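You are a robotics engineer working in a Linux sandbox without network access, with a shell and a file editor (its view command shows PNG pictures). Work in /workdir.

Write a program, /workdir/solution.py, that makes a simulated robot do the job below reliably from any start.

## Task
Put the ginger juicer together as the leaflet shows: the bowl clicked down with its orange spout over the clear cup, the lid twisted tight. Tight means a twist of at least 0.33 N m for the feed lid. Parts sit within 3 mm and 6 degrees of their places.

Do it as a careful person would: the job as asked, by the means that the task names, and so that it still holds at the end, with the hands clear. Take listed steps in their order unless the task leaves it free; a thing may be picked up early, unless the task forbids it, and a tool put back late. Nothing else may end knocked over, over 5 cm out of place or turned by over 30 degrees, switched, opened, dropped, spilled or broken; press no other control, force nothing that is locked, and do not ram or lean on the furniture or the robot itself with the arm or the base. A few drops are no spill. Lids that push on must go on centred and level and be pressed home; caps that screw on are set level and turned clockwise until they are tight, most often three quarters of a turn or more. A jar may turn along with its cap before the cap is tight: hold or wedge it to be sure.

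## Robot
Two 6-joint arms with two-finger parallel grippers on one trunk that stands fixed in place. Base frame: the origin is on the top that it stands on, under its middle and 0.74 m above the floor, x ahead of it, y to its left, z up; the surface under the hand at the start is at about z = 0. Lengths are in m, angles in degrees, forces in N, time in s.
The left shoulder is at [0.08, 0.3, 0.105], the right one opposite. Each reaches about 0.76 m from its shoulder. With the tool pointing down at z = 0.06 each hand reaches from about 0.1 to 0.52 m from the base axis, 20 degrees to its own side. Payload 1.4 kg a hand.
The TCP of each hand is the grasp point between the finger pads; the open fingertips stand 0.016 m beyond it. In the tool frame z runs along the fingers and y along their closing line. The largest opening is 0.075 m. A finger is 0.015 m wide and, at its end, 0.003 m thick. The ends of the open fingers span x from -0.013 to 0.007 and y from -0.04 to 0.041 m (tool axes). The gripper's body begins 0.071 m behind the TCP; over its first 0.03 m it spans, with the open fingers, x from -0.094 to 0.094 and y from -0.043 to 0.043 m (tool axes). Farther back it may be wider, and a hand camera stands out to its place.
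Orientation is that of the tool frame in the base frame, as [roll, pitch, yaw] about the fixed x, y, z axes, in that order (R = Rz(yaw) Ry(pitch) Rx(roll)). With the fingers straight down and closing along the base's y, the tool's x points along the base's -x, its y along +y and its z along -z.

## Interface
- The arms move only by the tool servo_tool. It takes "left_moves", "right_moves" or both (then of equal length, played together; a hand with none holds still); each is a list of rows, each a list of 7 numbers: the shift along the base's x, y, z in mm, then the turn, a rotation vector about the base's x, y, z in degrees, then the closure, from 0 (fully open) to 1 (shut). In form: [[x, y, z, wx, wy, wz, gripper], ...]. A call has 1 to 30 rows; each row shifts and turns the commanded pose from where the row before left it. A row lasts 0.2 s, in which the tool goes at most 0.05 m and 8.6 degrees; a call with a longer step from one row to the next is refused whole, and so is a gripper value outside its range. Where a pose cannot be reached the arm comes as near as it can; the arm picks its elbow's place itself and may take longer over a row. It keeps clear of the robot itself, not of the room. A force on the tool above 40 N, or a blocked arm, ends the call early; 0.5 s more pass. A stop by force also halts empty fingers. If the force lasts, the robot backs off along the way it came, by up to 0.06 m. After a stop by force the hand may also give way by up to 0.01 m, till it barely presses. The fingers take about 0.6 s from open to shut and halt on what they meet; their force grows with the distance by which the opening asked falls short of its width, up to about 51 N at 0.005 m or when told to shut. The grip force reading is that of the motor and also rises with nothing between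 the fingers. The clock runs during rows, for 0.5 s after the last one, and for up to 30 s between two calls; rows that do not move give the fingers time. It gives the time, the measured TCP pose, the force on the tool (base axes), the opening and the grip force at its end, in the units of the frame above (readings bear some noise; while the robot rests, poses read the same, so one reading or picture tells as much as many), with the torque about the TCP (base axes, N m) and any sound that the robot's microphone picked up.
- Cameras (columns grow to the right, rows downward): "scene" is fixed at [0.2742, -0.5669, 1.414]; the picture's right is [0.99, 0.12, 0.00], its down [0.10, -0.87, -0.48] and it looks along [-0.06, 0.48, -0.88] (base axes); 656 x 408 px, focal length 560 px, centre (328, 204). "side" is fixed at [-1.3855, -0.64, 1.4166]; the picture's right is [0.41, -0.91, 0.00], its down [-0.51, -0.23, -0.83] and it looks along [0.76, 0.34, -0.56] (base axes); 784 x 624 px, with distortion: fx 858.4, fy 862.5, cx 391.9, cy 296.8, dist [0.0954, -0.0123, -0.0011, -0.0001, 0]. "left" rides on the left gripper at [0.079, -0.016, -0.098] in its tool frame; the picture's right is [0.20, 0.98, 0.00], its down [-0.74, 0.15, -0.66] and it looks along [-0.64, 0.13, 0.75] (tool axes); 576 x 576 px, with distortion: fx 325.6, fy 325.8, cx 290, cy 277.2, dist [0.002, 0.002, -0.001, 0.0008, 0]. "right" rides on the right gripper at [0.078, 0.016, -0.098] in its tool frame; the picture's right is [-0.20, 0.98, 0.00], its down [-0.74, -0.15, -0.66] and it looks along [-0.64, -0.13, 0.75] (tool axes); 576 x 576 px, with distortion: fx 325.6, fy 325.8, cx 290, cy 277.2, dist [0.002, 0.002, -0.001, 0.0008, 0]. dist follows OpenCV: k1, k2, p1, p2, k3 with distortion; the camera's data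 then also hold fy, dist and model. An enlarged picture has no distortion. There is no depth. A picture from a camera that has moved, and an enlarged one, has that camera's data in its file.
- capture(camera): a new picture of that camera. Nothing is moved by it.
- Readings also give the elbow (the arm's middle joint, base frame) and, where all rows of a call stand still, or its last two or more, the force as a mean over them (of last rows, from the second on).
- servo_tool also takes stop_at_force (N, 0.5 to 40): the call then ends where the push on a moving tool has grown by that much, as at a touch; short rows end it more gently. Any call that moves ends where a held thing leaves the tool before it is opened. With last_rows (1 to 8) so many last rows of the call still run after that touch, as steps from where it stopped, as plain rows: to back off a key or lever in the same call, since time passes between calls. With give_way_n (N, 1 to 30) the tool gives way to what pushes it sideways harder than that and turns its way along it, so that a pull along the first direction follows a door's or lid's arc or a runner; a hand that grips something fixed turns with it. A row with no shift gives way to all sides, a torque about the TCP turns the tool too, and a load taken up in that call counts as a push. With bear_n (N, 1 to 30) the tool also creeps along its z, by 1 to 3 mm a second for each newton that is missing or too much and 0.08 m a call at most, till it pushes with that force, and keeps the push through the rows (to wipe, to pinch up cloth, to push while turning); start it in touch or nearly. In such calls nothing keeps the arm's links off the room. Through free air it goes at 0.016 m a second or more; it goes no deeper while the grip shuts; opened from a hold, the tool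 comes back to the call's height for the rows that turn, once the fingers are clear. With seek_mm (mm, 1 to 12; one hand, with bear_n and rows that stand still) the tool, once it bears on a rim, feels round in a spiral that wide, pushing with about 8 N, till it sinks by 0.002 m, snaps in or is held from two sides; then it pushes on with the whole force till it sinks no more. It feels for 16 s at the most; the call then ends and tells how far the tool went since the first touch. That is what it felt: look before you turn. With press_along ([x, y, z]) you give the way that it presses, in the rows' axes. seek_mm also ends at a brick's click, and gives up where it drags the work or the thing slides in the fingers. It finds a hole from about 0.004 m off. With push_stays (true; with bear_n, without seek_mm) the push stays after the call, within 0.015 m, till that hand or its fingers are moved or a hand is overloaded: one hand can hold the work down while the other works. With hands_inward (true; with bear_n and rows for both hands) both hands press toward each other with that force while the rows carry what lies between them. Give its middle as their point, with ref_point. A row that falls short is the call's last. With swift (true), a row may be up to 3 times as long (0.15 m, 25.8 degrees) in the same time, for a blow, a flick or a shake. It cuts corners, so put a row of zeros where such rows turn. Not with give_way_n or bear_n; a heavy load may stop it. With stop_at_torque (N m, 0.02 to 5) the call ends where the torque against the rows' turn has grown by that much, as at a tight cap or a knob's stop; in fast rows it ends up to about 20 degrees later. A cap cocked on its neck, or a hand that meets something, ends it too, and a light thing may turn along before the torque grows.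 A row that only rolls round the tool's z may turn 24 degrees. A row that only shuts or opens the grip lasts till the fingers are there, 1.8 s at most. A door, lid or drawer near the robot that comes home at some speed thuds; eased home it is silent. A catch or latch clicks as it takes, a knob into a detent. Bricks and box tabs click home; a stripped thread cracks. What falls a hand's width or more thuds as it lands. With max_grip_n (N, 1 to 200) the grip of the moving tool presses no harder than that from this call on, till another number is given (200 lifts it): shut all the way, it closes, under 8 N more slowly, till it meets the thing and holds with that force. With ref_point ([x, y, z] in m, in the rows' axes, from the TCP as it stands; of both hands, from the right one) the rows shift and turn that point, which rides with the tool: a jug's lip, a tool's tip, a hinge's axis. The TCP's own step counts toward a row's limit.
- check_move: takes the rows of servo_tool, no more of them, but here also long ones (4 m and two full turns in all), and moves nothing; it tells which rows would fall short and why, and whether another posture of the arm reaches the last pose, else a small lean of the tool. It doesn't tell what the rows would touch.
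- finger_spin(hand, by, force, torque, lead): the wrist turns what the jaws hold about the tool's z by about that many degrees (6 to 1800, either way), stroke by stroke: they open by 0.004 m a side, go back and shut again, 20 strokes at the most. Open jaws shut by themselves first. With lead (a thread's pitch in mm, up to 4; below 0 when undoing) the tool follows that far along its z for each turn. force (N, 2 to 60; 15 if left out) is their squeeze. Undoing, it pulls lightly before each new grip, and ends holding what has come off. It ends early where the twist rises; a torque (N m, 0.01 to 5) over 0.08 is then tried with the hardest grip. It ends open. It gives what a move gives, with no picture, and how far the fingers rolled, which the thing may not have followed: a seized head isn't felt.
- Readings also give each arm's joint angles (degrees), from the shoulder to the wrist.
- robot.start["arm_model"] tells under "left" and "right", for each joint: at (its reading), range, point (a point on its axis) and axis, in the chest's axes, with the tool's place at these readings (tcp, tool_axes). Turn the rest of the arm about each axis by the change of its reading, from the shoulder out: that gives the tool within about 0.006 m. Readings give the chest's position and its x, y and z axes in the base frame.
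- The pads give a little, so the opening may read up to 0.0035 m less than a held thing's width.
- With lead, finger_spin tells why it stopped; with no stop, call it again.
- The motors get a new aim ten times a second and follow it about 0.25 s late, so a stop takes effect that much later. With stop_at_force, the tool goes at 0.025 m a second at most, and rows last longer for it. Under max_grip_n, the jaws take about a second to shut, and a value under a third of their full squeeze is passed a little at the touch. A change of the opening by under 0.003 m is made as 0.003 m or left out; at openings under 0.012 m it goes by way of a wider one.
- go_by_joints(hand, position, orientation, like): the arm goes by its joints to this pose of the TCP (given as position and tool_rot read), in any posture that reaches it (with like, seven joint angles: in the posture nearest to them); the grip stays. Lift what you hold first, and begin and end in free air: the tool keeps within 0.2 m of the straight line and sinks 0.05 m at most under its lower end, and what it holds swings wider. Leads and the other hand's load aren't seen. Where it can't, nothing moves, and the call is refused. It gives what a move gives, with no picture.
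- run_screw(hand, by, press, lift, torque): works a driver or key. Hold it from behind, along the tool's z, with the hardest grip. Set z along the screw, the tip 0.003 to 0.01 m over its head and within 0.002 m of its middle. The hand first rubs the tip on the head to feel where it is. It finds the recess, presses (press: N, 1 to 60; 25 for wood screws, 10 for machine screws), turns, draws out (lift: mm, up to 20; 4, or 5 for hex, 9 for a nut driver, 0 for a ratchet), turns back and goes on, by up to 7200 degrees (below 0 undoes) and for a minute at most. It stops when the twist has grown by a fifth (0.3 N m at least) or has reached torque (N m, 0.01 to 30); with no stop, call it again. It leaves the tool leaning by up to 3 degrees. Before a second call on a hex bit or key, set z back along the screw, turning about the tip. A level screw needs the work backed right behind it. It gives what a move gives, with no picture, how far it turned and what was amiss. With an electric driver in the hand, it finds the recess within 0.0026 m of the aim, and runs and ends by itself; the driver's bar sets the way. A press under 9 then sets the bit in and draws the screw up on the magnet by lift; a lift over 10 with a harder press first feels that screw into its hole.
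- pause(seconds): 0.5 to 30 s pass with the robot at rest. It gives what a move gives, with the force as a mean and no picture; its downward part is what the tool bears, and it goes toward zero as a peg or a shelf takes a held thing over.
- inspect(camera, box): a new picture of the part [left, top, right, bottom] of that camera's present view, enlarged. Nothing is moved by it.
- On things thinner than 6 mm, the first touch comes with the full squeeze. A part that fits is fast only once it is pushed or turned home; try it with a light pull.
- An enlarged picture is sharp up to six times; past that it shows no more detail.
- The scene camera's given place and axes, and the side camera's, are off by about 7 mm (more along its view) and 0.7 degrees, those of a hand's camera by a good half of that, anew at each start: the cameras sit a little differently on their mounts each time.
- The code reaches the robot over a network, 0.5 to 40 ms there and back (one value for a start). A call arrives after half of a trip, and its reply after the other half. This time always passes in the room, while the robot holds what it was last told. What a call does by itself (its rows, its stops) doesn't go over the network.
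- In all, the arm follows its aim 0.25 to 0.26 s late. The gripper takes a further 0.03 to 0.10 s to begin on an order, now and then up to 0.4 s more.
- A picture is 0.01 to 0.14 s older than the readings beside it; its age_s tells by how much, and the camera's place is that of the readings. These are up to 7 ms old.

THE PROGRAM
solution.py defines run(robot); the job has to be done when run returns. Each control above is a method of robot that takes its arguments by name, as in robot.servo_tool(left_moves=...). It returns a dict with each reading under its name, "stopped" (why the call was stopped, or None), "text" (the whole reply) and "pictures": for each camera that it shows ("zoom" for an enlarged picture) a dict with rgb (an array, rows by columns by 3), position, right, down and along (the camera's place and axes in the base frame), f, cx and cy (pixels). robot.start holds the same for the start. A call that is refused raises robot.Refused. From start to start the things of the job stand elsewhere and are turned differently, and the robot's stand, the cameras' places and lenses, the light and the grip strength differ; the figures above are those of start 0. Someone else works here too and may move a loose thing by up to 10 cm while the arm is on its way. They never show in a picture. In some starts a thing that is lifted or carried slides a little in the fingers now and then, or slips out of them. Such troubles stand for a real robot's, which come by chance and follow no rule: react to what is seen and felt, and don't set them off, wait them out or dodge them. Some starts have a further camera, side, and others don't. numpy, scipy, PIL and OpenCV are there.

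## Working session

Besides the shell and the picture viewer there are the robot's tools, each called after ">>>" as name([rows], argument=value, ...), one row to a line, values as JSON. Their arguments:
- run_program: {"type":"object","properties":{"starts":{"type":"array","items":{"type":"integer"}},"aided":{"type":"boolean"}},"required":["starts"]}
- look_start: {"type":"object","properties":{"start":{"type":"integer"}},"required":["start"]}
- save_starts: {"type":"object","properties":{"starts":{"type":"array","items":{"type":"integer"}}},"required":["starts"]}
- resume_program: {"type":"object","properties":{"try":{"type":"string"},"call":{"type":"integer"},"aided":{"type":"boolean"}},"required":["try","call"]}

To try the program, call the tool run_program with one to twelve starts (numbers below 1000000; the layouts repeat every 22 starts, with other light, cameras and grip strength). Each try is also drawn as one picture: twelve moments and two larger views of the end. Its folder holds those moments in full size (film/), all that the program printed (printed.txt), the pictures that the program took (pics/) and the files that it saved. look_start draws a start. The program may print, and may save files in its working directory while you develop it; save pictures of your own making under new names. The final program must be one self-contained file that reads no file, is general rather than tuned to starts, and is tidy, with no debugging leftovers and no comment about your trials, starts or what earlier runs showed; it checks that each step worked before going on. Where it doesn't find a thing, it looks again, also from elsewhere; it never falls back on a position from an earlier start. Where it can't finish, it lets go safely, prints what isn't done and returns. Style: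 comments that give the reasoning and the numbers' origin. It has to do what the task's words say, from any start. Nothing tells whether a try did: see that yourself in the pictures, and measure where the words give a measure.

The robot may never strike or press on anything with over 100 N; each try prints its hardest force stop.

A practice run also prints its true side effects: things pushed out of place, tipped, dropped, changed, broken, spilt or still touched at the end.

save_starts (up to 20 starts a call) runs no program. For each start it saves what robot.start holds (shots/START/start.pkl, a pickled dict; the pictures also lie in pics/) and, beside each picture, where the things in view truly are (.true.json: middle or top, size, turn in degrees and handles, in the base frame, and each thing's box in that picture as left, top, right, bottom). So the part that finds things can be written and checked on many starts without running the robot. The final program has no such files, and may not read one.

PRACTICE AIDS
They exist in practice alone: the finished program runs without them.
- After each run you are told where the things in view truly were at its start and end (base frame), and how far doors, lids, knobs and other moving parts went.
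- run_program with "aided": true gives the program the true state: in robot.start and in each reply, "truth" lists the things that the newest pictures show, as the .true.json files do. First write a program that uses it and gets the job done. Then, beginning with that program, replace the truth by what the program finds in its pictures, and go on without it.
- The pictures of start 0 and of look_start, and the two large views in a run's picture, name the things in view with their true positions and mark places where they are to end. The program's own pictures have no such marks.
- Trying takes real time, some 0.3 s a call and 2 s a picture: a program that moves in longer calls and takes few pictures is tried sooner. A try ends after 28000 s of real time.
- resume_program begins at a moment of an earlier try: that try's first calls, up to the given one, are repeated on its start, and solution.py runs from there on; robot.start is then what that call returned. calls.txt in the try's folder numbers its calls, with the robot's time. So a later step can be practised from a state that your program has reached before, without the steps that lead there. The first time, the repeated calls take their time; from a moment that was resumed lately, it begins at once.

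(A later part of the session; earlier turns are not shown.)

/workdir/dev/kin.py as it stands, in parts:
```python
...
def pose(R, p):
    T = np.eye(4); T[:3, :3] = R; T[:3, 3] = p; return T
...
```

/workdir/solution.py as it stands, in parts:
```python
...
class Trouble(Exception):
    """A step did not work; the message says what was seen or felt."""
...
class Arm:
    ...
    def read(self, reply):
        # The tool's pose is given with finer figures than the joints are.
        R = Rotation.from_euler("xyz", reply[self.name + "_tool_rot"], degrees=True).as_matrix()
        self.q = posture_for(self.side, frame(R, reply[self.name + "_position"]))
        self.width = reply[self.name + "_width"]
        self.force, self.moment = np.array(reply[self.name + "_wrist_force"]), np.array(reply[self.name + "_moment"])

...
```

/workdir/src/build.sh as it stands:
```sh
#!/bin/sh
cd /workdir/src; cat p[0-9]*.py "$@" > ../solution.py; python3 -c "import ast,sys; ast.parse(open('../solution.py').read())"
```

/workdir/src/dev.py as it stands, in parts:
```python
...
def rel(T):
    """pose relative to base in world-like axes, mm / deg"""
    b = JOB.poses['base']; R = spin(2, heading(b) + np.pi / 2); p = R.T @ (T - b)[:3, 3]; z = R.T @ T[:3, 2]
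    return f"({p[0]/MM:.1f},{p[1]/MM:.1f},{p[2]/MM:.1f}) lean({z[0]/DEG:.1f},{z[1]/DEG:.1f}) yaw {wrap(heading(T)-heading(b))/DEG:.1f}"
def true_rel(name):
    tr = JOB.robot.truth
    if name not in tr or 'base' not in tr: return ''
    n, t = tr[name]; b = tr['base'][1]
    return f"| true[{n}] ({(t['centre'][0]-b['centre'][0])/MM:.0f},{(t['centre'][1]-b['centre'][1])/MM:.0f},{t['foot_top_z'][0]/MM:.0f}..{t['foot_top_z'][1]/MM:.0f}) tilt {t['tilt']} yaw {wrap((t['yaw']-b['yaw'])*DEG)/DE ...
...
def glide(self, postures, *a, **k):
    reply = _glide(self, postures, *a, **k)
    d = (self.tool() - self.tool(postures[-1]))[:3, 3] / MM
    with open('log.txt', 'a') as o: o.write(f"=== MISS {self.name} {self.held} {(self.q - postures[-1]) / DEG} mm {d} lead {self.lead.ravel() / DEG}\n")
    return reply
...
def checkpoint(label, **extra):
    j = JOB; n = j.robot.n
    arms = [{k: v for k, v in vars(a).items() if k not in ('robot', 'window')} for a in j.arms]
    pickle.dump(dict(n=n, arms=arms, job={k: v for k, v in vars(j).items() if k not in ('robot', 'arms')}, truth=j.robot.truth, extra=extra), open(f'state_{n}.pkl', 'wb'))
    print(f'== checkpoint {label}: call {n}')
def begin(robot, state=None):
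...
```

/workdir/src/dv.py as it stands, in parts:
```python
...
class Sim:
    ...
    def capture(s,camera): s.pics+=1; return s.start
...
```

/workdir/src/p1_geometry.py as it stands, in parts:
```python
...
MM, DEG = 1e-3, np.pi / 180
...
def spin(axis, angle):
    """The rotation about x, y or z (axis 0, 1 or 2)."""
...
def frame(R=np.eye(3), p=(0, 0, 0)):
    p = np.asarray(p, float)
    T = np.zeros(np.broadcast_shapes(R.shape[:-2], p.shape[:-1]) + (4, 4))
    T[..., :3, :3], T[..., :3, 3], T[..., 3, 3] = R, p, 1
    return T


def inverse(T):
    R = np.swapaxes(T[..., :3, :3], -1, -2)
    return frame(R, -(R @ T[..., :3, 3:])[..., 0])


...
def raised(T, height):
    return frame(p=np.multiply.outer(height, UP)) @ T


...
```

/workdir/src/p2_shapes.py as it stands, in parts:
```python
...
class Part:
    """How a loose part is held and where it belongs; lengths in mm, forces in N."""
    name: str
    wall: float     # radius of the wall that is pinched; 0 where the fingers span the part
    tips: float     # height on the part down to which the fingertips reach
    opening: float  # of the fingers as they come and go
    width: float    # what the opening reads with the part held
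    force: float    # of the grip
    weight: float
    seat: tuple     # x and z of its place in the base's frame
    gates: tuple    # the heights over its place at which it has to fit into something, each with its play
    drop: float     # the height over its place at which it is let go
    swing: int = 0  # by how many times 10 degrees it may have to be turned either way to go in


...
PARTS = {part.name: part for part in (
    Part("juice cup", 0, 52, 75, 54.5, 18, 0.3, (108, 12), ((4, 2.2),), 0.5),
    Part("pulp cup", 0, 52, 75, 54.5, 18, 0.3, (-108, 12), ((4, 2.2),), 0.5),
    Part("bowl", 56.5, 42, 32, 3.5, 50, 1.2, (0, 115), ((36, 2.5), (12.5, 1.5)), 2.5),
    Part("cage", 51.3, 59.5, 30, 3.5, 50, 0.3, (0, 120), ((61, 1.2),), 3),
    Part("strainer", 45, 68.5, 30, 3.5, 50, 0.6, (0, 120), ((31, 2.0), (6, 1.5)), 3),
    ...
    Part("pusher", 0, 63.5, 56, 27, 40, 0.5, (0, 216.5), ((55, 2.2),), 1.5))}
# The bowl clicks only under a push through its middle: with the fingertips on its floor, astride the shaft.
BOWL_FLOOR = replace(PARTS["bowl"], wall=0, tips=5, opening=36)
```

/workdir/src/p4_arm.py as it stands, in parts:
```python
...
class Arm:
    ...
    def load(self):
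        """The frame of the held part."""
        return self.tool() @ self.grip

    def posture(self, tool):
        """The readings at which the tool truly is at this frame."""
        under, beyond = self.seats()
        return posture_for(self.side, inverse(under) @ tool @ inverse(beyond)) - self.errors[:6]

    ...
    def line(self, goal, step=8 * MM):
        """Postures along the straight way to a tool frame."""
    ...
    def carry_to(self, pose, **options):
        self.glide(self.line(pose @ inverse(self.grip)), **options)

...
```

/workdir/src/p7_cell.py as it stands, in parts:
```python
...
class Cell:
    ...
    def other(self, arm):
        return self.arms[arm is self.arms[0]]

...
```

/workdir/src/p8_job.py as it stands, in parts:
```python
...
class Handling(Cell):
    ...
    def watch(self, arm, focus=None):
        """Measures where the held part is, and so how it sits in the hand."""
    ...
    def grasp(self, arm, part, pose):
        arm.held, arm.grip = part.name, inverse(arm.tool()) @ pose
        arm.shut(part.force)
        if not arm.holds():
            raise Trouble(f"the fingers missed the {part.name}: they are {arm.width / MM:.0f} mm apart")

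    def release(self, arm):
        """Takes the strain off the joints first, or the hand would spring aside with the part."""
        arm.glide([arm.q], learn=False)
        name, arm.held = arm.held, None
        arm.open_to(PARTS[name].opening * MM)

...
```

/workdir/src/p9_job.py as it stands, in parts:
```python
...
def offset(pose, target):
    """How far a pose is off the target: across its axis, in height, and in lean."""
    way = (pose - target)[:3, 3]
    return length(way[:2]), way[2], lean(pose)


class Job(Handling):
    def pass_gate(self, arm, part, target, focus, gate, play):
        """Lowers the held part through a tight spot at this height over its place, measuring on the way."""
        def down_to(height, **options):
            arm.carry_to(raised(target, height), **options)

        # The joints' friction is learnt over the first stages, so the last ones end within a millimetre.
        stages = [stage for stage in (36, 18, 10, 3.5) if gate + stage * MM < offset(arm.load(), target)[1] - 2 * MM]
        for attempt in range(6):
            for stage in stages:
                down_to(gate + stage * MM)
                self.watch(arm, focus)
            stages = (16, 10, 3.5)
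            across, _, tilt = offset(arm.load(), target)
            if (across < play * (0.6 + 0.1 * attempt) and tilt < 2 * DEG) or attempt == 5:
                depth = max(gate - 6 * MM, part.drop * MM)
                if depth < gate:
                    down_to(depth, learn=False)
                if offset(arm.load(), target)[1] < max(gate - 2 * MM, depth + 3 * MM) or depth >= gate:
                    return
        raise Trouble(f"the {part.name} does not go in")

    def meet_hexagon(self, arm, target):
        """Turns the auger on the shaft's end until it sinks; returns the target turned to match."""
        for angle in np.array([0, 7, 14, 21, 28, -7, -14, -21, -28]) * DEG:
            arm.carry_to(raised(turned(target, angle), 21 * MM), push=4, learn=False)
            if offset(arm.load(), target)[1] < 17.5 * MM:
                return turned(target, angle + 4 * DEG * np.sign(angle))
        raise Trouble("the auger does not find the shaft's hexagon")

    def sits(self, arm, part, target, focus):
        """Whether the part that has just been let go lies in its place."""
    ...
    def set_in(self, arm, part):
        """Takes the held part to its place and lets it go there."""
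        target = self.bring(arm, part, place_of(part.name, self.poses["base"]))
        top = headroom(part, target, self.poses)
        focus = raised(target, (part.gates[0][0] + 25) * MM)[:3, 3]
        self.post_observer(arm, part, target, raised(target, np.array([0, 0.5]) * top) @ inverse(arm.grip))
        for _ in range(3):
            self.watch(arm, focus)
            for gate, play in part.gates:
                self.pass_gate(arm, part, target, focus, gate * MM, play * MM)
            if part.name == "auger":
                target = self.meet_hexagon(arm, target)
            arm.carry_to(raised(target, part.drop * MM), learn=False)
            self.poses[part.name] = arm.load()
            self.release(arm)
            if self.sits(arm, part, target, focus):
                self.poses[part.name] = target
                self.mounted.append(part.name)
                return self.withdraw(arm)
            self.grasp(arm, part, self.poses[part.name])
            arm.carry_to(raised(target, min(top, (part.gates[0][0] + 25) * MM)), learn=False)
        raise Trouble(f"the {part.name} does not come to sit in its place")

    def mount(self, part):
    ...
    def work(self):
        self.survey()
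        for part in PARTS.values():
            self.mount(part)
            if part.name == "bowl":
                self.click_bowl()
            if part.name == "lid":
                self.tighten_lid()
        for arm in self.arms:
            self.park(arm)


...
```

```bash
cd /workdir/src; cat > x2.py <<'E'
import io, contextlib
KEEP = False
def wiggle(arm, pose, radius, push):
    circle = frame(p=radius * spin(2, np.arange(0, 400, 22.5) * DEG)[:, :, 0]) @ pose
    arm.glide(arm.posture(np.vstack([pose[None], circle, pose[None]]) @ inverse(arm.grip)), learn=False, push=push)
def run(robot):
    job, extra = begin(robot, '/workdir/runs/031_start25/state_384.pkl')
    part = PARTS['strainer']; arm = job.arms[0]; target, focus = extra['target'], extra['focus']
    obs = job.other(arm)
    def peek(label):
        job.robot.capture(camera=obs.name); print('   ', label, rel(arm.load()), true_rel('strainer'), true_rel('cage')[:22], np.round(arm.force, 1))
    for mode, dx, dy in [('w', 2, 0), ('w', 0, 2.5), ('w', -2.5, 0), ('w', 0, -2.5), ('w', 2, 2), ('w', 2, -2), ('r', 0, 0), ('r', 1, 0), ('r', 0, 1.5), ('r', -1.5, 0), ('r', 0, -1.5), ('r', 2, 0), ('r', -2, -2)]:
        t = frame(p=(dx * MM, dy * MM, 0)) @ target
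        with contextlib.redirect_stdout(io.StringIO()):
            for h in (22, 16, 10):
                arm.carry_to(raised(t, h * MM)); job.watch(arm, focus)
        print(mode, dx, dy, rel(arm.load()), true_rel('strainer'))
        if mode == 'w':
            arm.carry_to(raised(t, 7 * MM), learn=False, push=1.5); peek('down')
            for r in (2, 3, 4):
                if offset(arm.load(), t)[1] < 5 * MM: break
                wiggle(arm, raised(t, 7 * MM), r * MM, 1.5); peek(f'r {r}')
        else:
            job.release(arm); peek('released')
            with contextlib.redirect_stdout(io.StringIO()):
                job.sits(arm, part, target, focus)
            print('      seen', rel(job.poses['strainer']))
            arm.glide(arm.line(job.poses['strainer'] @ inverse(arm.grip)), learn=False)
            job.grasp(arm, part, job.poses['strainer'])
E
./build.sh dev.py x2.py
```

```text
(no output)
```

>>> resume_program(try="runs/031_start25", call=384, aided=true)

```text
start 25: the program ran to its end; ended at 962 s after 244 calls; force stops 0; side effects: sj sieve is still touched; picture: runs/032_start25/film.png
truly, at the start (base frame, m): pulp cup middle [0.102, -0.172, 0.04], turned -23.0 degrees; juice cup middle [0.161, 0.034, 0.04], turned -139.0 degrees; wiper cage middle [0.253, 0.343, 0.035], turned 155.0 degrees; cone strainer middle [0.27, -0.205, 0.04], turned -90.0 degrees; juicer auger middle [0.464, -0.098, 0.041], turned -85.0 degrees; juicer pusher middle [0.155, 0.16, 0.042], turned -96.0 degrees; juicer bowl middle [0.418, 0.3, 0.033], turned -82.0 degrees; feed lid middle [0.419, -0.233, 0.05], turned -67.0 degrees; drip pan middle [0.281, -0.496, 0.015], turned -65.0 degrees; cross bar middle [0.44, -0.52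, 0.012], turned -87.0 degrees; juicer base middle [0.33, 0.045, 0.076], turned -90.0 degrees; juicer leaflet middle [0.619, 0.045, 0.133], turned -90.0 degrees; honey press frame middle [0.33, -0.705, 0.08], turned -90.0 degrees
truly, at the end (base frame, m): pulp cup middle [0.33, 0.152, 0.052], turned 8.0 degrees; juice cup middle [0.329, -0.064, 0.052], turned -150.0 degrees; wiper cage middle [0.331, 0.045, 0.155], turned 65.0 degrees; cone strainer middle [0.331, 0.045, 0.16], turned -85.0 degrees; juicer auger middle [0.464, -0.098, 0.041], turned -85.0 degrees; juicer pusher middle [0.155, 0.16, 0.042], turned -96.0 degrees; juicer bowl middle [0.33, 0.046, 0.148], turned -90.0 degrees; feed lid middle [0.419, -0.233, 0.05], turned -67.0 degrees; juicer base middle [0.33, 0.045, 0.076], turned -90.0 degrees; juicer leaflet middle [0.619, 0.045, 0.133], turned -90.0 degrees
| true[470] (2,2,128..209) tilt 0 yaw -2 | true[470] (1,1,120.. [ 4.2 -2.6  3.9]
    r 3 (0.6,0.6,127.6) lean(-0.3,0.2) yaw 89.3 | true[472] (2,2,128..209) tilt 1 yaw -2 | true[472] (1,1,120.. [ 5.8 -2.   5.8]
    r 4 (0.8,-0.1,127.9) lean(-0.1,0.4) yaw 89.6 | true[474] (2,1,128..209) tilt 1 yaw -2 | true[474] (1,1,120.. [ 5.5 -2.2  4.2]
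w 2 -2 (2.0,-1.8,129.3) lean(-0.0,-0.2) yaw 89.9 | true[486] (2,-2,129..210) tilt 0 yaw -1
    down (-1.1,2.4,122.2) lean(1.0,-0.8) yaw 90.3 | true[488] (-1,1,121..204) tilt 1 yaw -1 | true[488] (1,1,120.. [ 4.1 -3.4  4.1]
r 0 0 (-0.6,-0.3,129.6) lean(0.1,0.1) yaw 90.0 | true[500] (0,0,129..210) tilt 0 yaw -1
    released (-1.1,-0.8,129.3) lean(0.2,0.0) yaw 90.0 | true[503] (0,0,120..200) tilt 0 yaw -1 | true[503] (1,1,120.. [ 0.9 -0.4 -1.4]
      seen (-0.5,0.0,120.0) lean(-0.0,-0.2) yaw 90.0
r 1 0 (1.1,2.4,128.2) lean(0.8,-0.1) yaw 90.2 | true[520] (0,1,128..209) tilt 0 yaw 0
    released (1.7,2.7,127.7) lean(0.8,-0.1) yaw 90.3 | true[523] (0,1,120..200) tilt 0 yaw 0 | true[523] (0,0,120.. [ 0.7 -0.6 -1. ]
      seen (0.4,1.6,119.8) lean(-0.9,-0.4) yaw 90.0
r 0 1.5 (0.7,1.4,129.2) lean(-0.5,0.2) yaw 89.7 | true[540] (0,1,129..210) tilt 1 yaw 1
    released (1.1,1.8,129.4) lean(-0.5,0.2) yaw 89.8 | true[543] (0,1,120..200) tilt 0 yaw 1 | true[543] (1,0,120.. [ 0.9 -0.3 -0.3]
      seen (0.8,1.2,119.5) lean(-1.0,-0.5) yaw 90.0
r -1.5 0 (-2.3,-0.3,130.7) lean(-0.0,0.3) yaw 90.0 | true[560] (-3,-1,131..211) tilt 0 yaw 4
    released (-2.4,-0.6,130.5) lean(-0.1,0.2) yaw 89.8 | true[563] (2,0,120..200) tilt 0 yaw 3 | true[563] (0,-1,120. [-1.3  1.4 -3.2]
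      seen (1.7,0.9,119.9) lean(0.1,-0.1) yaw 90.0
r 0 -1.5 (-1.0,-2.0,130.1) lean(-0.2,-0.1) yaw 90.1 | true[580] (-1,-3,130..211) tilt 0 yaw 4
    released (-1.6,-2.8,129.8) lean(-0.2,-0.2) yaw 90.0 | true[583] (0,0,120..200) tilt 0 yaw 5 | true[583] (1,0,120.. [-1.2 -0.2 -1.8]
      seen (-0.2,-0.4,120.0) lean(0.0,-0.2) yaw 90.0
r 2 0 (2.0,0.1,129.4) lean(-0.1,-0.1) yaw 90.0 | true[600] (2,0,129..210) tilt 0 yaw 4
    released (1.4,-0.1,129.2) lean(-0.1,-0.2) yaw 89.9 | true[603] (0,0,120..200) tilt 0 yaw 4 | true[603] (1,0,120.. [-0.5  0.9 -3.6]
      seen (0.4,-0.1,119.9) lean(-0.1,-0.3) yaw 90.0
r -2 -2 (-2.4,-1.9,129.1) lean(-0.3,-0.1) yaw 90.3 | true[620] (-2,-2,129..210) tilt 0 yaw 5
    released (-2.1,-1.6,128.8) lean(-0.3,-0.2) yaw 90.3 | true[623] (1,1,120..200) tilt 0 yaw 3 | true[623] (1,0,120.. [-1.3 -0.1 -3.1]
      seen (0.8,1.1,120.0) lean(0.0,-0.2) yaw 90.0
```

```bash
cd /workdir/runs; cut -c1-170 032*/printed.txt | head -34
```

```text
w 2 0 (1.2,-0.3,129.9) lean(-0.0,-0.1) yaw 90.1 | true[396] (1,-1,130..210) tilt 0 yaw -2
    down (1.3,0.6,127.8) lean(-0.3,-0.2) yaw 89.8 | true[398] (1,0,128..209) tilt 0 yaw -2 | true[398] (-1,0,120. [ 3.1 -4.7  4.7]
    r 2 (1.8,0.3,127.3) lean(-0.4,-0.2) yaw 89.9 | true[400] (2,1,128..209) tilt 0 yaw -2 | true[400] (1,0,120.. [ 3.3 -1.3  4.5]
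    r 3 (1.4,-0.4,127.5) lean(-0.4,-0.1) yaw 89.8 | true[402] (2,0,128..209) tilt 0 yaw -2 | true[402] (1,0,120.. [ 7.8 -3.3  5.4]
    r 4 (1.9,-1.2,128.0) lean(-0.3,-0.2) yaw 89.9 | true[404] (3,0,128..209) tilt 0 yaw -2 | true[404] (1,0,120.. [ 6.3 -1.8  4.7]
w 0 2.5 (-0.2,1.9,130.2) lean(-0.0,0.1) yaw 89.8 | true[416] (0,2,130..210) tilt 0 yaw -2
    down (-0.4,3.0,127.5) lean(-0.1,-0.1) yaw 90.0 | true[418] (0,3,128..209) tilt 0 yaw -1 | true[418] (1,0,120.. [ 5.5 -3.   5.6]
    r 2 (1.4,0.8,127.4) lean(-0.6,0.1) yaw 90.0 | true[420] (2,2,128..209) tilt 1 yaw -1 | true[420] (1,0,120.. [ 5.3 -2.   5.6]
    r 3 (1.4,0.5,127.5) lean(-0.4,0.1) yaw 90.0 | true[422] (2,1,128..209) tilt 1 yaw -1 | true[422] (1,0,120.. [ 6.6 -3.3  5.6]
    r 4 (1.4,0.8,127.7) lean(-0.3,0.0) yaw 90.0 | true[424] (2,2,128..209) tilt 0 yaw -1 | true[424] (1,1,120.. [ 6.  -2.3  4.6]
w -2.5 0 (-2.0,-0.4,129.5) lean(-1.1,0.2) yaw 90.1 | true[436] (-2,0,129..210) tilt 0 yaw -1
    down (-1.6,2.6,124.4) lean(0.1,-0.7) yaw 90.1 | true[438] (-2,1,124..207) tilt 1 yaw -1 | true[438] (1,1,120.. [-4.9  0.6 -5.3]
w 0 -2.5 (-0.0,-2.8,129.5) lean(-0.1,0.1) yaw 89.9 | true[450] (0,-2,129..210) tilt 0 yaw -1
    down (-0.4,-1.7,126.2) lean(0.1,-0.1) yaw 89.9 | true[452] (-1,-2,127..208) tilt 1 yaw -1 | true[452] (1,1,120.. [ 1.5 -0.9  3.7]
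    r 2 (-0.4,-0.0,123.1) lean(0.2,-1.0) yaw 89.9 | true[454] (0,-1,123..204) tilt 0 yaw -1 | true[454] (1,1,120.. [ 3.4 -1.3  1.5]
w 2 2 (0.9,1.7,129.4) lean(0.3,0.0) yaw 90.1 | true[466] (2,2,129..210) tilt 0 yaw -1
    down (1.0,2.3,127.4) lean(0.0,0.1) yaw 89.9 | true[468] (2,2,128..209) tilt 0 yaw -2 | true[468] (1,1,120.. [ 2.8 -1.3  3.5]
    r 2 (0.6,0.5,127.7) lean(-0.1,0.1) yaw 89.8 | true[470] (2,2,128..209) tilt 0 yaw -2 | true[470] (1,1,120.. [ 4.2 -2.6  3.9]
    r 3 (0.6,0.6,127.6) lean(-0.3,0.2) yaw 89.3 | true[472] (2,2,128..209) tilt 1 yaw -2 | true[472] (1,1,120.. [ 5.8 -2.   5.8]
    r 4 (0.8,-0.1,127.9) lean(-0.1,0.4) yaw 89.6 | true[474] (2,1,128..209) tilt 1 yaw -2 | true[474] (1,1,120.. [ 5.5 -2.2  4.2]
w 2 -2 (2.0,-1.8,129.3) lean(-0.0,-0.2) yaw 89.9 | true[486] (2,-2,129..210) tilt 0 yaw -1
    down (-1.1,2.4,122.2) lean(1.0,-0.8) yaw 90.3 | true[488] (-1,1,121..204) tilt 1 yaw -1 | true[488] (1,1,120.. [ 4.1 -3.4  4.1]
r 0 0 (-0.6,-0.3,129.6) lean(0.1,0.1) yaw 90.0 | true[500] (0,0,129..210) tilt 0 yaw -1
    released (-1.1,-0.8,129.3) lean(0.2,0.0) yaw 90.0 | true[503] (0,0,120..200) tilt 0 yaw -1 | true[503] (1,1,120.. [ 0.9 -0.4 -1.4]
      seen (-0.5,0.0,120.0) lean(-0.0,-0.2) yaw 90.0
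r 1 0 (1.1,2.4,128.2) lean(0.8,-0.1) yaw 90.2 | true[520] (0,1,128..209) tilt 0 yaw 0
    released (1.7,2.7,127.7) lean(0.8,-0.1) yaw 90.3 | true[523] (0,1,120..200) tilt 0 yaw 0 | true[523] (0,0,120.. [ 0.7 -0.6 -1. ]
      seen (0.4,1.6,119.8) lean(-0.9,-0.4) yaw 90.0
r 0 1.5 (0.7,1.4,129.2) lean(-0.5,0.2) yaw 89.7 | true[540] (0,1,129..210) tilt 1 yaw 1
    released (1.1,1.8,129.4) lean(-0.5,0.2) yaw 89.8 | true[543] (0,1,120..200) tilt 0 yaw 1 | true[543] (1,0,120.. [ 0.9 -0.3 -0.3]
      seen (0.8,1.2,119.5) lean(-1.0,-0.5) yaw 90.0
r -1.5 0 (-2.3,-0.3,130.7) lean(-0.0,0.3) yaw 90.0 | true[560] (-3,-1,131..211) tilt 0 yaw 4
    released (-2.4,-0.6,130.5) lean(-0.1,0.2) yaw 89.8 | true[563] (2,0,120..200) tilt 0 yaw 3 | true[563] (0,-1,120. [-1.3  1.4 -3.2]
      seen (1.7,0.9,119.9) lean(0.1,-0.1) yaw 90.0
```

```bash
cd /workdir/src; python3 - <<'E'
def sub(path, a, b):
    s=open(path).read(); assert s.count(a)==1,(path,a,s.count(a)); open(path,'w').write(s.replace(a,b))
s=open('p9_job.py').read()
a=s.index('    def pass_gate'); b=s.index('    def meet_hexagon')
s=s[:a]+'''    def pass_gate(self, arm, part, target, focus, gate, play):
        """Lines the held part up at this height over its place, then lowers it into what lies beneath."""
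        depth = max(gate - 9.5 * MM, part.drop * MM)
        # The joints' friction is learnt over the first stages, so the last one ends within a millimetre.
        stages = np.array([32, 14, 6.5, 0]) * MM + gate
        stages = np.r_[stages[:-1][stages[:-1] < offset(arm.load(), target)[1] - 2 * MM], gate]
        for attempt in range(8):
            for height in stages:
                arm.carry_to(raised(target, height))
                self.watch(arm, focus)
            stages = np.array([12, 6, 0]) * MM + gate
            across, _, tilt = offset(arm.load(), target)
            if across < play * (1 + 0.15 * attempt) and tilt < 2 * DEG:
                if depth < gate:
                    arm.carry_to(raised(target, depth), learn=False)
                print('GATE', part.name, attempt, round((offset(arm.load(), target)[1] - depth) / MM, 1))
                if offset(arm.load(), target)[1] < depth + 3.5 * MM:
                    return
        raise Trouble(f"the {part.name} does not go in")

'''+s[b:]
open('p9_job.py','w').write(s)
s=open('p2_shapes.py').read()
a=s.index('    gates: tuple'); b=s.index('# The bowl clicks only')
s=s[:a]+'''    gates: tuple    # heights over its place, just short of a tight spot, each with how well it is lined up there
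    drop: float     # the height over its place at which it is let go
    swing: int = 0  # by how many times 10 degrees it may have to be turned either way to go in


# In the leaflet's order. The cage and the strainer stand only 9 and 10 mm proud of what surrounds
# them, so the fingers may reach no deeper. The lid's seat is the start of its thread. The strainer
# and the lid are let go just over their last tight spot: free, they centre themselves from 2.5 mm off.
PARTS = {part.name: part for part in (
    Part("juice cup", 0, 52, 75, 54.5, 18, 0.3, (108, 12), ((7.5, 1.5),), 0.5),
    Part("pulp cup", 0, 52, 75, 54.5, 18, 0.3, (-108, 12), ((7.5, 1.5),), 0.5),
    Part("bowl", 56.5, 42, 32, 3.5, 50, 1.2, (0, 115), ((39.5, 2.2), (16, 1.5)), 2.5),
    Part("cage", 51.3, 59.5, 30, 3.5, 50, 0.3, (0, 120), ((64.5, 1.3),), 3),
    Part("strainer", 45, 68.5, 30, 3.5, 50, 0.6, (0, 120), ((34.5, 2.0), (10, 2.0)), 10),
    Part("auger", 0, 65, 44, 17, 50, 2.0, (0, 124), ((30.5, 2.0),), 1, swing=3),
    Part("lid", 0, 70, 75, 47.5, 50, 1.0, (0, 175), ((7, 1.3),), 7),
    Part("pusher", 0, 63.5, 56, 27, 40, 0.5, (0, 216.5), ((58.5, 2.0),), 1.5))}
'''+s[b:]
open('p2_shapes.py','w').write(s)
sub('p9_job.py','''            arm.carry_to(raised(target, part.drop * MM), learn=False)
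''','''            if part.drop < part.gates[-1][0]:
                arm.carry_to(raised(target, part.drop * MM), learn=False)
''')
sub('p9_job.py','''        for part in PARTS.values():
            self.mount(part)
''','''        for part in PARTS.values():
            if part.name in self.mounted: continue #DEV
            self.mount(part)
''')
E
cat > x3.py <<'E'
def wrapcp(name):
    f = getattr(Job, name)
    def g(self, *a):
        r = f(self, *a); checkpoint(name + ' ' + ' '.join(x.name for x in a)); return r
    setattr(Job, name, g)
for _n in ('survey', 'mount', 'click_bowl', 'tighten_lid'): wrapcp(_n)
def run(robot):
    job, extra = begin(robot, STATE)
    if STATE: job.survey = lambda: None
    job.work()
E
cat > go.sh <<'E'
#!/bin/sh
cd /workdir/src; ./build.sh dev.py x3.py; if [ -n "$1" ]; then echo "STATE = '$(ls /workdir/runs/$1*/state_$2.pkl)'" >> ../solution.py; else echo "STATE = None" >> ../solution.py; fi; tail -1 ../solution.py
E
chmod +x go.sh; ./go.sh 030 328
```

```text
STATE = '/workdir/runs/030_start25/state_328.pkl'
```

>>> resume_program(try="runs/030_start25", call=328, aided=true)

```text
start 25: the program crashed; ended at 686 s after 58 calls; force stops 0; side effects: none; picture: runs/033_start25/film.png
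truly, at the start (base frame, m): pulp cup middle [0.102, -0.172, 0.04], turned -23.0 degrees; juice cup middle [0.161, 0.034, 0.04], turned -139.0 degrees; wiper cage middle [0.253, 0.343, 0.035], turned 155.0 degrees; cone strainer middle [0.27, -0.205, 0.04], turned -90.0 degrees; juicer auger middle [0.464, -0.098, 0.041], turned -85.0 degrees; juicer pusher middle [0.155, 0.16, 0.042], turned -96.0 degrees; juicer bowl middle [0.418, 0.3, 0.033], turned -82.0 degrees; feed lid middle [0.419, -0.233, 0.05], turned -67.0 degrees; drip pan middle [0.281, -0.496, 0.015], turned -65.0 degrees; cross bar middle [0.44, -0.52, 0.012], turned -87.0 degrees; juicer base middle [0.33, 0.045, 0.076], turned -90.0 degrees; juicer leaflet middle [0.619, 0.045, 0.133], turned -90.0 degrees; honey press frame middle [0.33, -0.705, 0.08], turned -90.0 degrees
truly, at the end (base frame, m): pulp cup middle [0.33, 0.152, 0.052], turned 8.0 degrees; juice cup middle [0.329, -0.064, 0.052], turned -150.0 degrees; wiper cage middle [0.329, 0.045, 0.155], turned 64.0 degrees; cone strainer middle [0.33, 0.045, 0.16], turned -79.0 degrees; juicer auger middle [0.464, -0.098, 0.041], turned -85.0 degrees; juicer pusher middle [0.155, 0.16, 0.042], turned -96.0 degrees; juicer bowl middle [0.33, 0.046, 0.148], turned -90.0 degrees; feed lid middle [0.419, -0.233, 0.05], turned -67.0 degrees; juicer base middle [0.33, 0.045, 0.076], turned -90.0 degrees; juicer leaflet middle [0.619, 0.045, 0.133], turned -90.0 degrees
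.3 cage:0.56/1.4 | true[359] (0,2,187..267) tilt 0 yaw 12
  [363] watch strainer (-1.7,-1.5,167.7) lean(0.2,0.3) yaw 99.9 sup 0.57/1.6 moved 1.9mm 0.3d base:0.46/0.5 bowl:0.37/1.4 cage:0.58/1.6 | true[363] (-2,-2,168..248) tilt 0 yaw 12
  [367] watch strainer (-1.1,-0.2,162.1) lean(0.1,-0.1) yaw 100.4 sup 0.59/1.6 moved 2.6mm 0.1d base:0.45/0.5 bowl:0.36/1.4 cage:0.57/1.6 | true[367] (-2,-1,162..242) tilt 0 yaw 12
  [371] watch strainer (-1.0,-0.4,156.3) lean(-0.2,0.2) yaw 99.9 sup 0.59/1.6 moved 0.4mm 0.2d base:0.47/0.5 bowl:0.34/1.4 cage:0.56/1.7 | true[371] (-2,-1,156..237) tilt 0 yaw 12
GATE strainer 0 0.6
  [376] watch strainer (-2.5,-0.9,137.5) lean(-0.1,0.3) yaw 99.9 sup 0.53/1.6 moved 1.0mm 0.1d base:0.52/0.5 bowl:0.39/1.6 cage:0.53/1.7 | true[376] (-3,-1,137..218) tilt 0 yaw 12
  [380] watch strainer (-0.6,0.4,129.0) lean(-0.0,-0.1) yaw 100.0 sup 0.49/1.6 moved 1.2mm 0.2d base:0.52/0.5 bowl:0.39/1.6 cage:0.54/1.7 | true[380] (-1,0,129..209) tilt 0 yaw 12
GATE strainer 0 -1.0
  [385] sits strainer (-0.2,0.5,119.9) lean(-0.0,-0.3) yaw 100.0 sup 0.47/1.7 moved 0.5mm 0.3d base:0.53/0.5 bowl:0.41/1.6 cage:0.53/1.7 | true[385] (0,0,120..200) tilt 0 yaw 11
  [385] sits strainer (-2.6,-2.8,122.4) lean(2.2,2.8) yaw 100.0 sup 0.20/1.7 moved 7.5mm 3.7d base:0.53/0.5 bowl:0.42/1.6 cage:0.54/1.7 | true[385] (0,0,120..200) tilt 0 yaw 11
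SITS strainer 0.5136487674436423 -0.14235619051028436 0.2957801404915265 0.468722405342585
Traceback (most recent call last):
  File "solution.py", line 1797, in run
    job.work()
    ~~~~~~~~^^
  File "solution.py", line 1680, in work
    self.mount(part)
    ~~~~~~~~~~^^^^^^
  File "solution.py", line 1791, in g
    r = f(self, *a); checkpoint(name + ' ' + ' '.join(x.name for x in a)); return r
                     ~~~~~~~~~~^^^^^^^^^^^^^^^^^^^^^^^^^^^^^^^^^^^^^^^^^^
  File "solution.py", line 1770, in checkpoint
    pickle.dump(dict(n=n, arms=arms, job={k: v for k, v in vars(j).items() if k not in ('robot', 'arms')}, truth=j.robot.truth, extra=extra), open(f'state_{n}.pkl', 'wb'))
    ~~~~~~~~~~~^^^^^^^^^^^^^^^^^^^^^^^^^^^^^^^^^^^^^^^^^^^^^^^^^^^^^^^^^^^^^^^^^^^^^^^^^^^^^^^^^^^^^^^^^^^^^^^^^^^^^^^^^^^^^^^^^^^^^^^^^^^^^^^^^^^^^^^^^^^^^^^^^^^^^^^^^^^^
AttributeError: Can't get local object 'run.<locals>.<lambda>'
```

```bash
cd /workdir/src; sed -i 's/if STATE: job.survey = lambda: None/if STATE: Job.survey = lambda self: None/' x3.py; ./go.sh 030 328
```

```text
STATE = '/workdir/runs/030_start25/state_328.pkl'
```

>>> resume_program(try="runs/030_start25", call=328, aided=true)

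```text
start 25: the program ran to its end; ended at 1052 s after 260 calls; force stops 0; side effects: none; picture: runs/034_start25/film.png
truly, at the start (base frame, m): pulp cup middle [0.102, -0.172, 0.04], turned -23.0 degrees; juice cup middle [0.161, 0.034, 0.04], turned -139.0 degrees; wiper cage middle [0.253, 0.343, 0.035], turned 155.0 degrees; cone strainer middle [0.27, -0.205, 0.04], turned -90.0 degrees; juicer auger middle [0.464, -0.098, 0.041], turned -85.0 degrees; juicer pusher middle [0.155, 0.16, 0.042], turned -96.0 degrees; juicer bowl middle [0.418, 0.3, 0.033], turned -82.0 degrees; feed lid middle [0.419, -0.233, 0.05], turned -67.0 degrees; drip pan middle [0.281, -0.496, 0.015], turned -65.0 degrees; cross bar middle [0.44, -0.52, 0.012], turned -87.0 degrees; juicer base middle [0.33, 0.045, 0.076], turned -90.0 degrees; juicer leaflet middle [0.619, 0.045, 0.133], turned -90.0 degrees; honey press frame middle [0.33, -0.705, 0.08], turned -90.0 degrees
truly, at the end (base frame, m): pulp cup middle [0.33, 0.152, 0.052], turned 8.0 degrees; juice cup middle [0.329, -0.064, 0.052], turned -150.0 degrees; wiper cage middle [0.329, 0.044, 0.155], turned 64.0 degrees; cone strainer middle [0.33, 0.044, 0.16], turned -80.0 degrees; juicer pusher middle [0.33, 0.045, 0.258], turned -156.0 degrees; juicer bowl middle [0.33, 0.046, 0.148], turned -90.0 degrees; feed lid middle [0.33, 0.045, 0.221], turned -117.0 degrees; honey press frame middle [0.33, -0.705, 0.08], turned -90.0 degrees; drip pan middle [0.281, -0.496, 0.015], turned -65.0 degrees; walnut tray middle [0.22, 0.7, 0.014], turned -90.0 degrees; cross bar middle [0.44, -0.52, 0.012], turned -87.0 degrees; spindle rest middle [0.462, -0.735, 0.02], turned -90.0 degrees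; honey press leaflet middle [0.619, -0.705, 0.133], turned -90.0 degrees; comb basket middle [0.3, -0.91, 0.04], turned -90.0 degrees; pressing plate middle [0.43, -0.905, 0.024], turned -90.0 degrees
2  7. ]
== checkpoint tighten_lid : call 531
PLAN pusher right 55 None
  [538] look_again pusher (-177.2,117.2,-0.4) lean(-0.0,-0.2) yaw 89.5 sup 0.65/1.0 moved 2.1mm 0.2d  | true[538] (-175,115,0..83) tilt 0 yaw -6
  [544] reach pusher (-176.0,117.3,1.3) lean(0.1,-0.7) yaw 89.5 sup 0.60/0.7 moved 1.8mm 0.7d  | true[544] (-175,115,0..83) tilt 0 yaw -6
  [549] watch pusher (-175.9,117.5,114.5) lean(-0.1,-0.9) yaw 89.5 sup 0.71/0.4 moved 1.7mm 0.5d  | true[549] (-175,115,112..196) tilt 0 yaw -6
  [549] watch pusher (-176.0,118.2,114.3) lean(-0.1,-1.4) yaw 89.5 sup 0.73/0.4 moved 4.5mm 1.0d  | true[549] (-175,115,112..196) tilt 0 yaw -6
  [556] watch pusher (-1.1,-2.0,290.9) lean(1.3,0.3) yaw 30.1 sup 0.68/1.5 moved 3.5mm 1.2d base:0.00/0.0 bowl:0.00/0.0 cage:0.00/0.0 lid:0.59/0.8 | true[556] (0,-2,290..374) tilt 2 yaw -65
  [560] watch pusher (1.6,-1.4,282.3) lean(0.4,-0.1) yaw 30.5 sup 0.65/1.5 moved 2.1mm 0.3d base:0.00/0.0 bowl:0.00/0.0 cage:0.00/0.0 lid:0.62/0.8 | true[560] (2,-1,281..365) tilt 0 yaw -65
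  [564] watch pusher (1.1,-1.8,274.7) lean(0.2,-0.1) yaw 29.9 sup 0.61/1.5 moved 0.6mm 0.2d base:0.00/0.0 bowl:0.00/0.0 cage:0.00/0.0 lid:0.64/0.9 | true[564] (1,-2,274..357) tilt 0 yaw -65
  [568] watch pusher (0.0,-0.6,288.4) lean(-0.2,-0.2) yaw 30.2 sup 0.66/1.5 moved 1.0mm 0.3d base:0.00/0.0 bowl:0.00/0.0 cage:0.00/0.0 lid:0.59/0.8 | true[568] (0,-1,288..371) tilt 0 yaw -65
  [568] watch pusher (0.1,-0.5,288.4) lean(-0.2,-0.3) yaw 30.2 sup 0.67/1.5 moved 4.2mm 0.3d base:0.00/0.0 bowl:0.00/0.0 cage:0.00/0.0 lid:0.59/0.8 | true[568] (0,-1,288..371) tilt 0 yaw -65
  [572] watch pusher (-1.5,-0.9,279.9) lean(0.5,0.0) yaw 30.0 sup 0.63/1.5 moved 1.0mm 0.3d base:0.00/0.0 bowl:0.00/0.0 cage:0.00/0.0 lid:0.61/0.9 | true[572] (-1,-1,279..363) tilt 1 yaw -65
  [576] watch pusher (-1.0,0.4,275.3) lean(0.2,0.1) yaw 30.0 sup 0.61/1.5 moved 0.2mm 0.0d base:0.00/0.0 bowl:0.00/0.0 cage:0.00/0.0 lid:0.63/0.9 | true[576] (-1,1,275..358) tilt 0 yaw -65
GATE pusher 1 -0.0
  [583] sits pusher (-0.4,-0.3,216.5) lean(-0.2,-0.2) yaw 30.0 sup 0.82/1.4 moved 0.5mm 0.3d base:0.00/0.0 bowl:0.00/0.0 cage:0.00/0.0 lid:0.48/1.1 | true[583] (0,0,216..299) tilt 0 yaw -66
  [583] sits pusher (-0.4,-0.3,216.5) lean(-0.2,-0.2) yaw 29.9 sup 0.82/1.4 moved 3.4mm 0.1d base:0.00/0.0 bowl:0.00/0.0 cage:0.00/0.0 lid:0.48/1.1 | true[583] (0,0,216..299) tilt 0 yaw -66
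SITS pusher 0.4846329833562717 -0.02893795248679054 0.28222304040291435 0.816009016890719
== checkpoint mount pusher: call 584
```

```bash
cd /workdir/runs/034_start25; cut -c1-190 printed.txt | sed 's/ base:.*|/ |/' | sed -n '/PLAN auger/,/tighten_lid/p'
```

```text
PLAN auger right 50 None
  [394] look_again auger (136.5,-140.7,-2.3) lean(-0.1,0.0) yaw 89.5 sup 0.47/1.0 moved 4.4mm 0.1d  | true[394] (134,-143,0..82) tilt 0 yaw 5
  [394] look_again lid (87.7,-277.7,0.9) lean(-0.1,0.1) yaw 89.5 sup 0.88/0.6 moved 1.4mm 0.1d  | true[394] (89,-278,0..100) tilt 0 yaw 23
  [400] reach auger (134.9,-143.1,0.6) lean(-0.8,0.2) yaw 89.5 sup 0.51/0.9 moved 3.0mm 0.8d  | true[400] (134,-143,0..82) tilt 0 yaw 5
  [405] watch auger (139.3,-141.5,114.3) lean(-1.4,0.3) yaw 89.6 sup 0.50/0.8 moved 2.5mm 0.6d  | true[405] (136,-143,112..195) tilt 0 yaw 6
  [413] watch auger (1.3,2.7,219.5) lean(-1.3,-1.8) yaw 100.1 sup 0.45/1.4 moved 0.9mm 1.6d | true[413] (0,0,217..302) tilt 2 yaw 16
  [417] watch auger (0.4,1.2,189.2) lean(0.8,-0.3) yaw 100.1 sup 0.54/1.4 moved 1.2mm 1.0d | true[417] (0,1,188..272) tilt 1 yaw 16
  [417] watch auger (14.4,18.2,185.9) lean(-0.3,-0.6) yaw 100.1 sup 0.23/1.6 moved 0.8mm 0.2d | true[417] (0,1,188..272) tilt 1 yaw 16
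  [421] watch auger (0.7,1.2,168.4) lean(0.2,-0.0) yaw 100.1 sup 0.70/1.4 moved 0.5mm 0.3d | true[421] (1,1,168..250) tilt 0 yaw 16
  [425] watch auger (-0.3,0.8,160.4) lean(-0.2,-0.2) yaw 100.0 sup 0.77/1.4 moved 0.5mm 0.1d | true[425] (-1,1,160..243) tilt 0 yaw 16
  [425] watch auger (-0.6,0.5,160.4) lean(-0.1,0.1) yaw 100.0 sup 0.76/1.4 moved 10.2mm 2.8d | true[425] (-1,1,160..243) tilt 0 yaw 16
  [429] watch auger (-0.7,0.6,155.2) lean(-0.1,-0.0) yaw 99.9 sup 0.72/1.4 moved 1.0mm 0.2d | true[429] (-1,1,155..237) tilt 0 yaw 16
  [429] watch auger (-0.9,0.3,155.2) lean(0.0,0.3) yaw 99.9 sup 0.71/1.4 moved 3.3mm 5.7d | true[429] (-1,1,155..237) tilt 0 yaw 16
GATE auger 0 1.3
  [442] sits auger (-0.1,-0.2,124.3) lean(-0.1,0.0) yaw 89.0 sup 0.31/1.0 moved 0.4mm 0.1d | true[442] (0,0,124..206) tilt 0 yaw 5
  [442] sits auger (-0.6,0.1,124.4) lean(0.0,-0.3) yaw 88.9 sup 0.26/1.0 moved 0.6mm 0.2d | true[442] (0,0,124..206) tilt 0 yaw 5
SITS auger 0.1935779824920478 0.31219322848834163 0.08923622171737439 0.30695465194919014
== checkpoint mount auger: call 443
PLAN lid right 50 None
  [452] look_again lid (88.1,-277.8,-0.0) lean(-0.1,0.2) yaw 89.5 sup 0.90/1.0 moved 0.7mm 0.2d  | true[452] (89,-278,0..100) tilt 0 yaw 23
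  [458] reach lid (89.7,-279.1,1.3) lean(-0.6,0.5) yaw 89.5 sup 0.78/0.6 moved 2.5mm 0.8d  | true[458] (89,-278,0..100) tilt 0 yaw 23
  [463] watch lid (87.7,-279.0,116.2) lean(-0.0,0.3) yaw 89.7 sup 0.59/0.7 moved 0.7mm 0.2d  | true[463] (88,-277,114..215) tilt 0 yaw 23
  [470] watch lid (-1.1,0.8,224.4) lean(0.4,-0.2) yaw 130.0 sup 0.53/1.6 moved 1.1mm 0.2d | true[470] (0,0,223..325) tilt 1 yaw 63
  [474] watch lid (-0.6,-0.2,211.4) lean(0.3,0.4) yaw 130.1 sup 0.57/1.6 moved 0.8mm 0.1d | true[474] (0,0,210..312) tilt 1 yaw 63
  [478] watch lid (-0.8,0.3,194.7) lean(0.5,0.0) yaw 129.8 sup 0.56/1.6 moved 0.5mm 0.0d | true[478] (0,0,194..296) tilt 1 yaw 63
  [482] watch lid (-1.3,-0.2,186.4) lean(0.4,0.1) yaw 130.1 sup 0.56/1.6 moved 0.5mm 0.0d | true[482] (-1,0,186..287) tilt 1 yaw 63
  [486] watch lid (-1.3,-0.2,181.6) lean(0.2,0.1) yaw 130.1 sup 0.58/1.6 moved 0.6mm 0.1d | true[486] (0,-1,181..282) tilt 0 yaw 63
GATE lid 0 -0.4
  [491] sits lid (-0.5,0.7,175.4) lean(-0.2,-0.1) yaw 130.0 sup 0.53/1.7 moved 0.9mm 0.3d | true[491] (0,0,175..275) tilt 0 yaw 63
  [491] sits lid (-0.6,0.8,175.5) lean(-0.2,-0.1) yaw 130.1 sup 0.53/1.7 moved 6.2mm 0.5d | true[491] (0,0,175..275) tilt 0 yaw 63
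SITS lid 0.967259221466203 0.4918732305910778 0.278768479488011 0.5345527320871117
== checkpoint mount lid: call 492
  [502] reach lid (-1.5,0.9,176.5) lean(-0.3,-0.3) yaw 130.0 sup 0.61/0.5 moved 2.3mm 0.4d  | true[502] (0,0,175..275) tilt 0 yaw 63
TWIST 8 read 7 z -0.8 M 0.18 [6.4 3.3 4.8]
TWIST 16 read 16 z -1.2 M 0.18 [5.7 3.9 6.4]
TWIST 24 read 24 z -1.4 M 0.14 [5.3 3.7 5.7]
TWIST 32 read 32 z -1.7 M 0.14 [4.1 2.9 4.1]
TWIST 40 read 39 z -2.4 M 0.14 [-1.2 -3.3  0.2]
TWIST 48 read 48 z -2.8 M 0.16 [ 0.  -4.1 -0.1]
TWIST 56 read 56 z -3.4 M 0.21 [ 0.2 -4.8 -0.6]
TWIST 59 read 58 z -3.6 M 0.20 [-1.  -5.5  0.2]
TWIST 62 read 62 z -3.6 M 0.18 [ 0.1 -6.2  0.1]
TWIST 65 read 64 z -3.6 M 0.24 [ 1.3 -5.3  0. ]
TWIST 68 read 68 z -3.7 M 0.28 [ 0.3 -6.2 -0.1]
TWIST 71 read 71 z -3.8 M 0.32 [-0.2 -5.  -1. ]
TWIST 74 read 73 z -4.0 M 0.37 [ 2.6 -6.3  0.5]
TWIST 77 read 76 z -4.0 M 0.46 [ 1.  -7.3  0.1]
TWIST 80 read 79 z -4.3 M 0.43 [ 1.1 -7.1 -0.5]
TWIST 83 read 2 z -0.2 M 0.43 [5.  0.9 4.8]
TWIST 86 read 5 z -0.3 M 0.52 [8.1 2.7 6.3]
TWIST 89 read 8 z -0.4 M 0.49 [6.4 1.8 5.6]
TWIST 92 read 11 z -0.5 M 0.51 [6.7 2.  6.3]
TWIST 95 read 13 z -0.3 M 1.45 [10.3  1.2  7. ]
== checkpoint tighten_lid : call 531
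```

View /workdir/runs/034_start25/film.png

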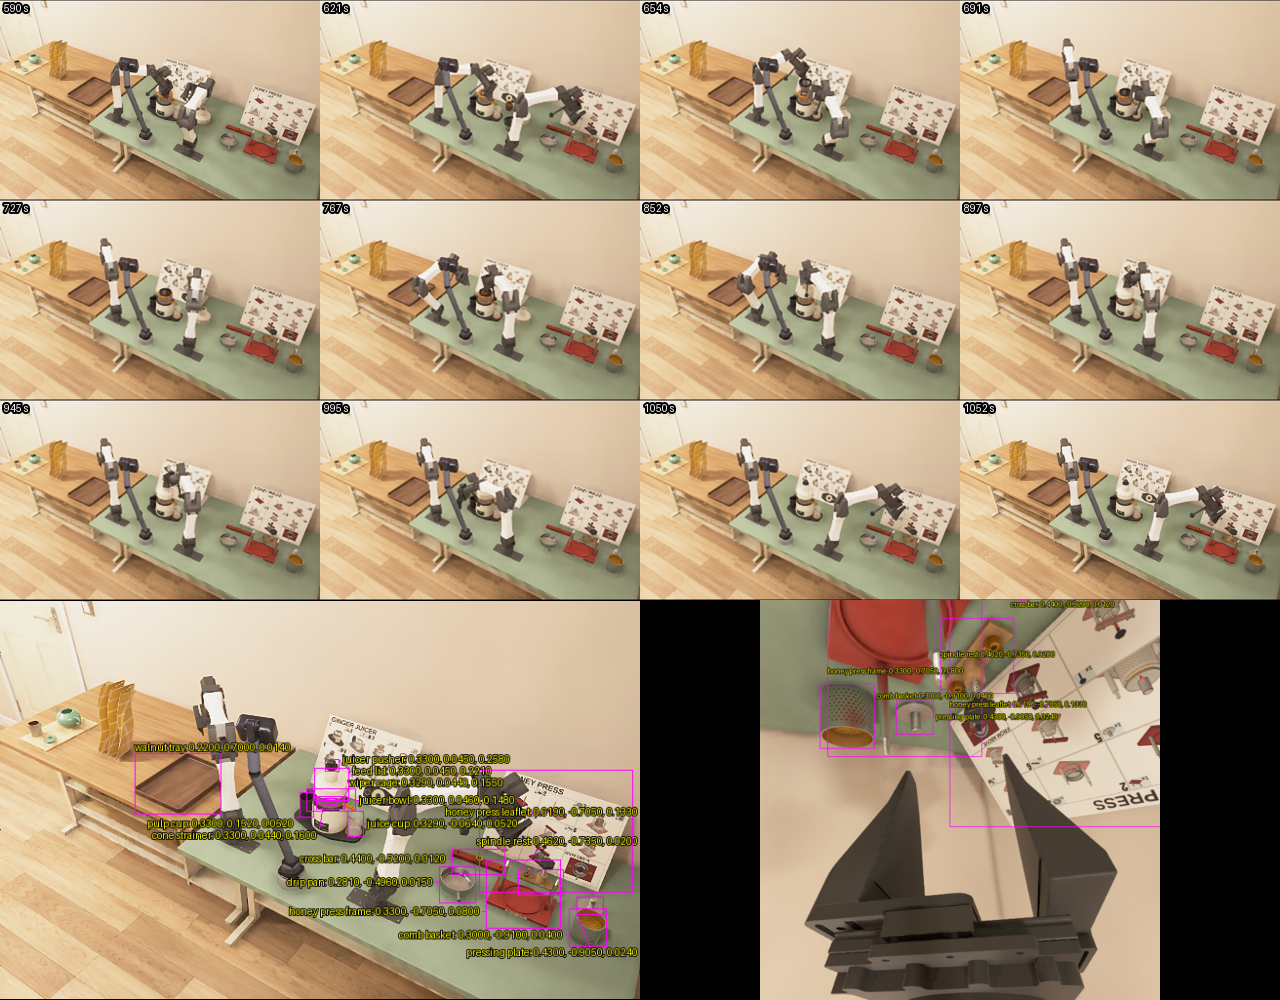

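```bash
cd /workdir/runs; cut -c1-170 025*/printed.txt | sed 's/ base:.*|/ |/' | grep -v watch | tail -32; ls -la ../start0/pics
```

```text
a 0 (0.3,-0.8,143.0) lean(-0.1,0.2) yaw 109.8 F [-3.9 -3.7 -2.1] M [ 0.12 -0.12 -0.08] w 16.8 g 50.4
      auger | true[413] (0,0,144..227) tilt 0 yaw 26 [0.33, 0.045, 0.186]
a 4 (-0.7,-0.0,143.9) lean(0.0,-0.2) yaw 106.0 F [4.3 3.4 4.2] M [0.   0.04 0.14] w 16.8 g 50.1
      auger | true[415] (0,0,144..227) tilt 1 yaw 22 [0.33, 0.045, 0.185]
a 8 (-1.2,0.1,143.0) lean(0.4,-0.0) yaw 101.9 F [-3.2 -5.8 -3. ] M [ 0.08 -0.05  0.08] w 16.8 g 49.9
      auger | true[417] (0,0,144..227) tilt 1 yaw 18 [0.33, 0.045, 0.185]
a 12 (-1.2,-0.2,143.4) lean(0.3,-0.0) yaw 98.3 F [-1.1 -3.  -3.7] M [ 0.22 -0.16  0.07] w 16.8 g 49.6
      auger | true[419] (0,0,144..227) tilt 1 yaw 14 [0.33, 0.045, 0.185]
a 16 (-1.4,-0.6,133.6) lean(1.1,1.0) yaw 94.1 F [-0.6 -4.3 -4.4] M [ 0.22 -0.15  0.07] w 16.8 g 49.9
      auger | true[421] (1,0,134..218) tilt 2 yaw 10 [0.331, 0.045, 0.176]
h 12 (-0.2,0.0,132.9) lean(0.3,0.2) yaw 93.9 F [5.4 6.3 3.3] M [-0.08  0.1   0.06] w 16.8 g 50.4
h 4 (-0.3,0.1,125.4) lean(0.2,-0.2) yaw 94.2 F [5.8 6.4 4.1] M [-0.06  0.14  0.  ] w 16.8 g 50.4
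h -3 (2.4,2.2,126.5) lean(-0.9,-0.9) yaw 93.8 F [5.7 5.6 4.9] M [-0.25  0.18  0.06] w 16.8 g 49.9
      auger | true[435] (0,0,124..206) tilt 0 yaw 9 [0.33, 0.045, 0.165]
      auger | true[437] (0,0,124..206) tilt 0 yaw 9 [0.33, 0.045, 0.165]
== checkpoint auger: call 441
total 1900
drwxr-xr-x 2 agent agent   4096 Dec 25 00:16 .
drwxr-xr-x 3 agent agent   4096 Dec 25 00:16 ..
-rw-r--r-- 1 agent agent    274 Jan  1  1970 000_left.json
-rw-r--r-- 1 agent agent 439196 Jan  1  1970 000_left.png
-rw-r--r-- 1 agent agent    274 Jan  1  1970 000_right.json
-rw-r--r-- 1 agent agent 348248 Jan  1  1970 000_right.png
-rw-r--r-- 1 agent agent    197 Jan  1  1970 000_scene.json
-rw-r--r-- 1 agent agent 408053 Jan  1  1970 000_scene.png
-rw-r--r-- 1 agent agent    278 Jan  1  1970 000_side.json
-rw-r--r-- 1 agent agent 714668 Jan  1  1970 000_side.png
```

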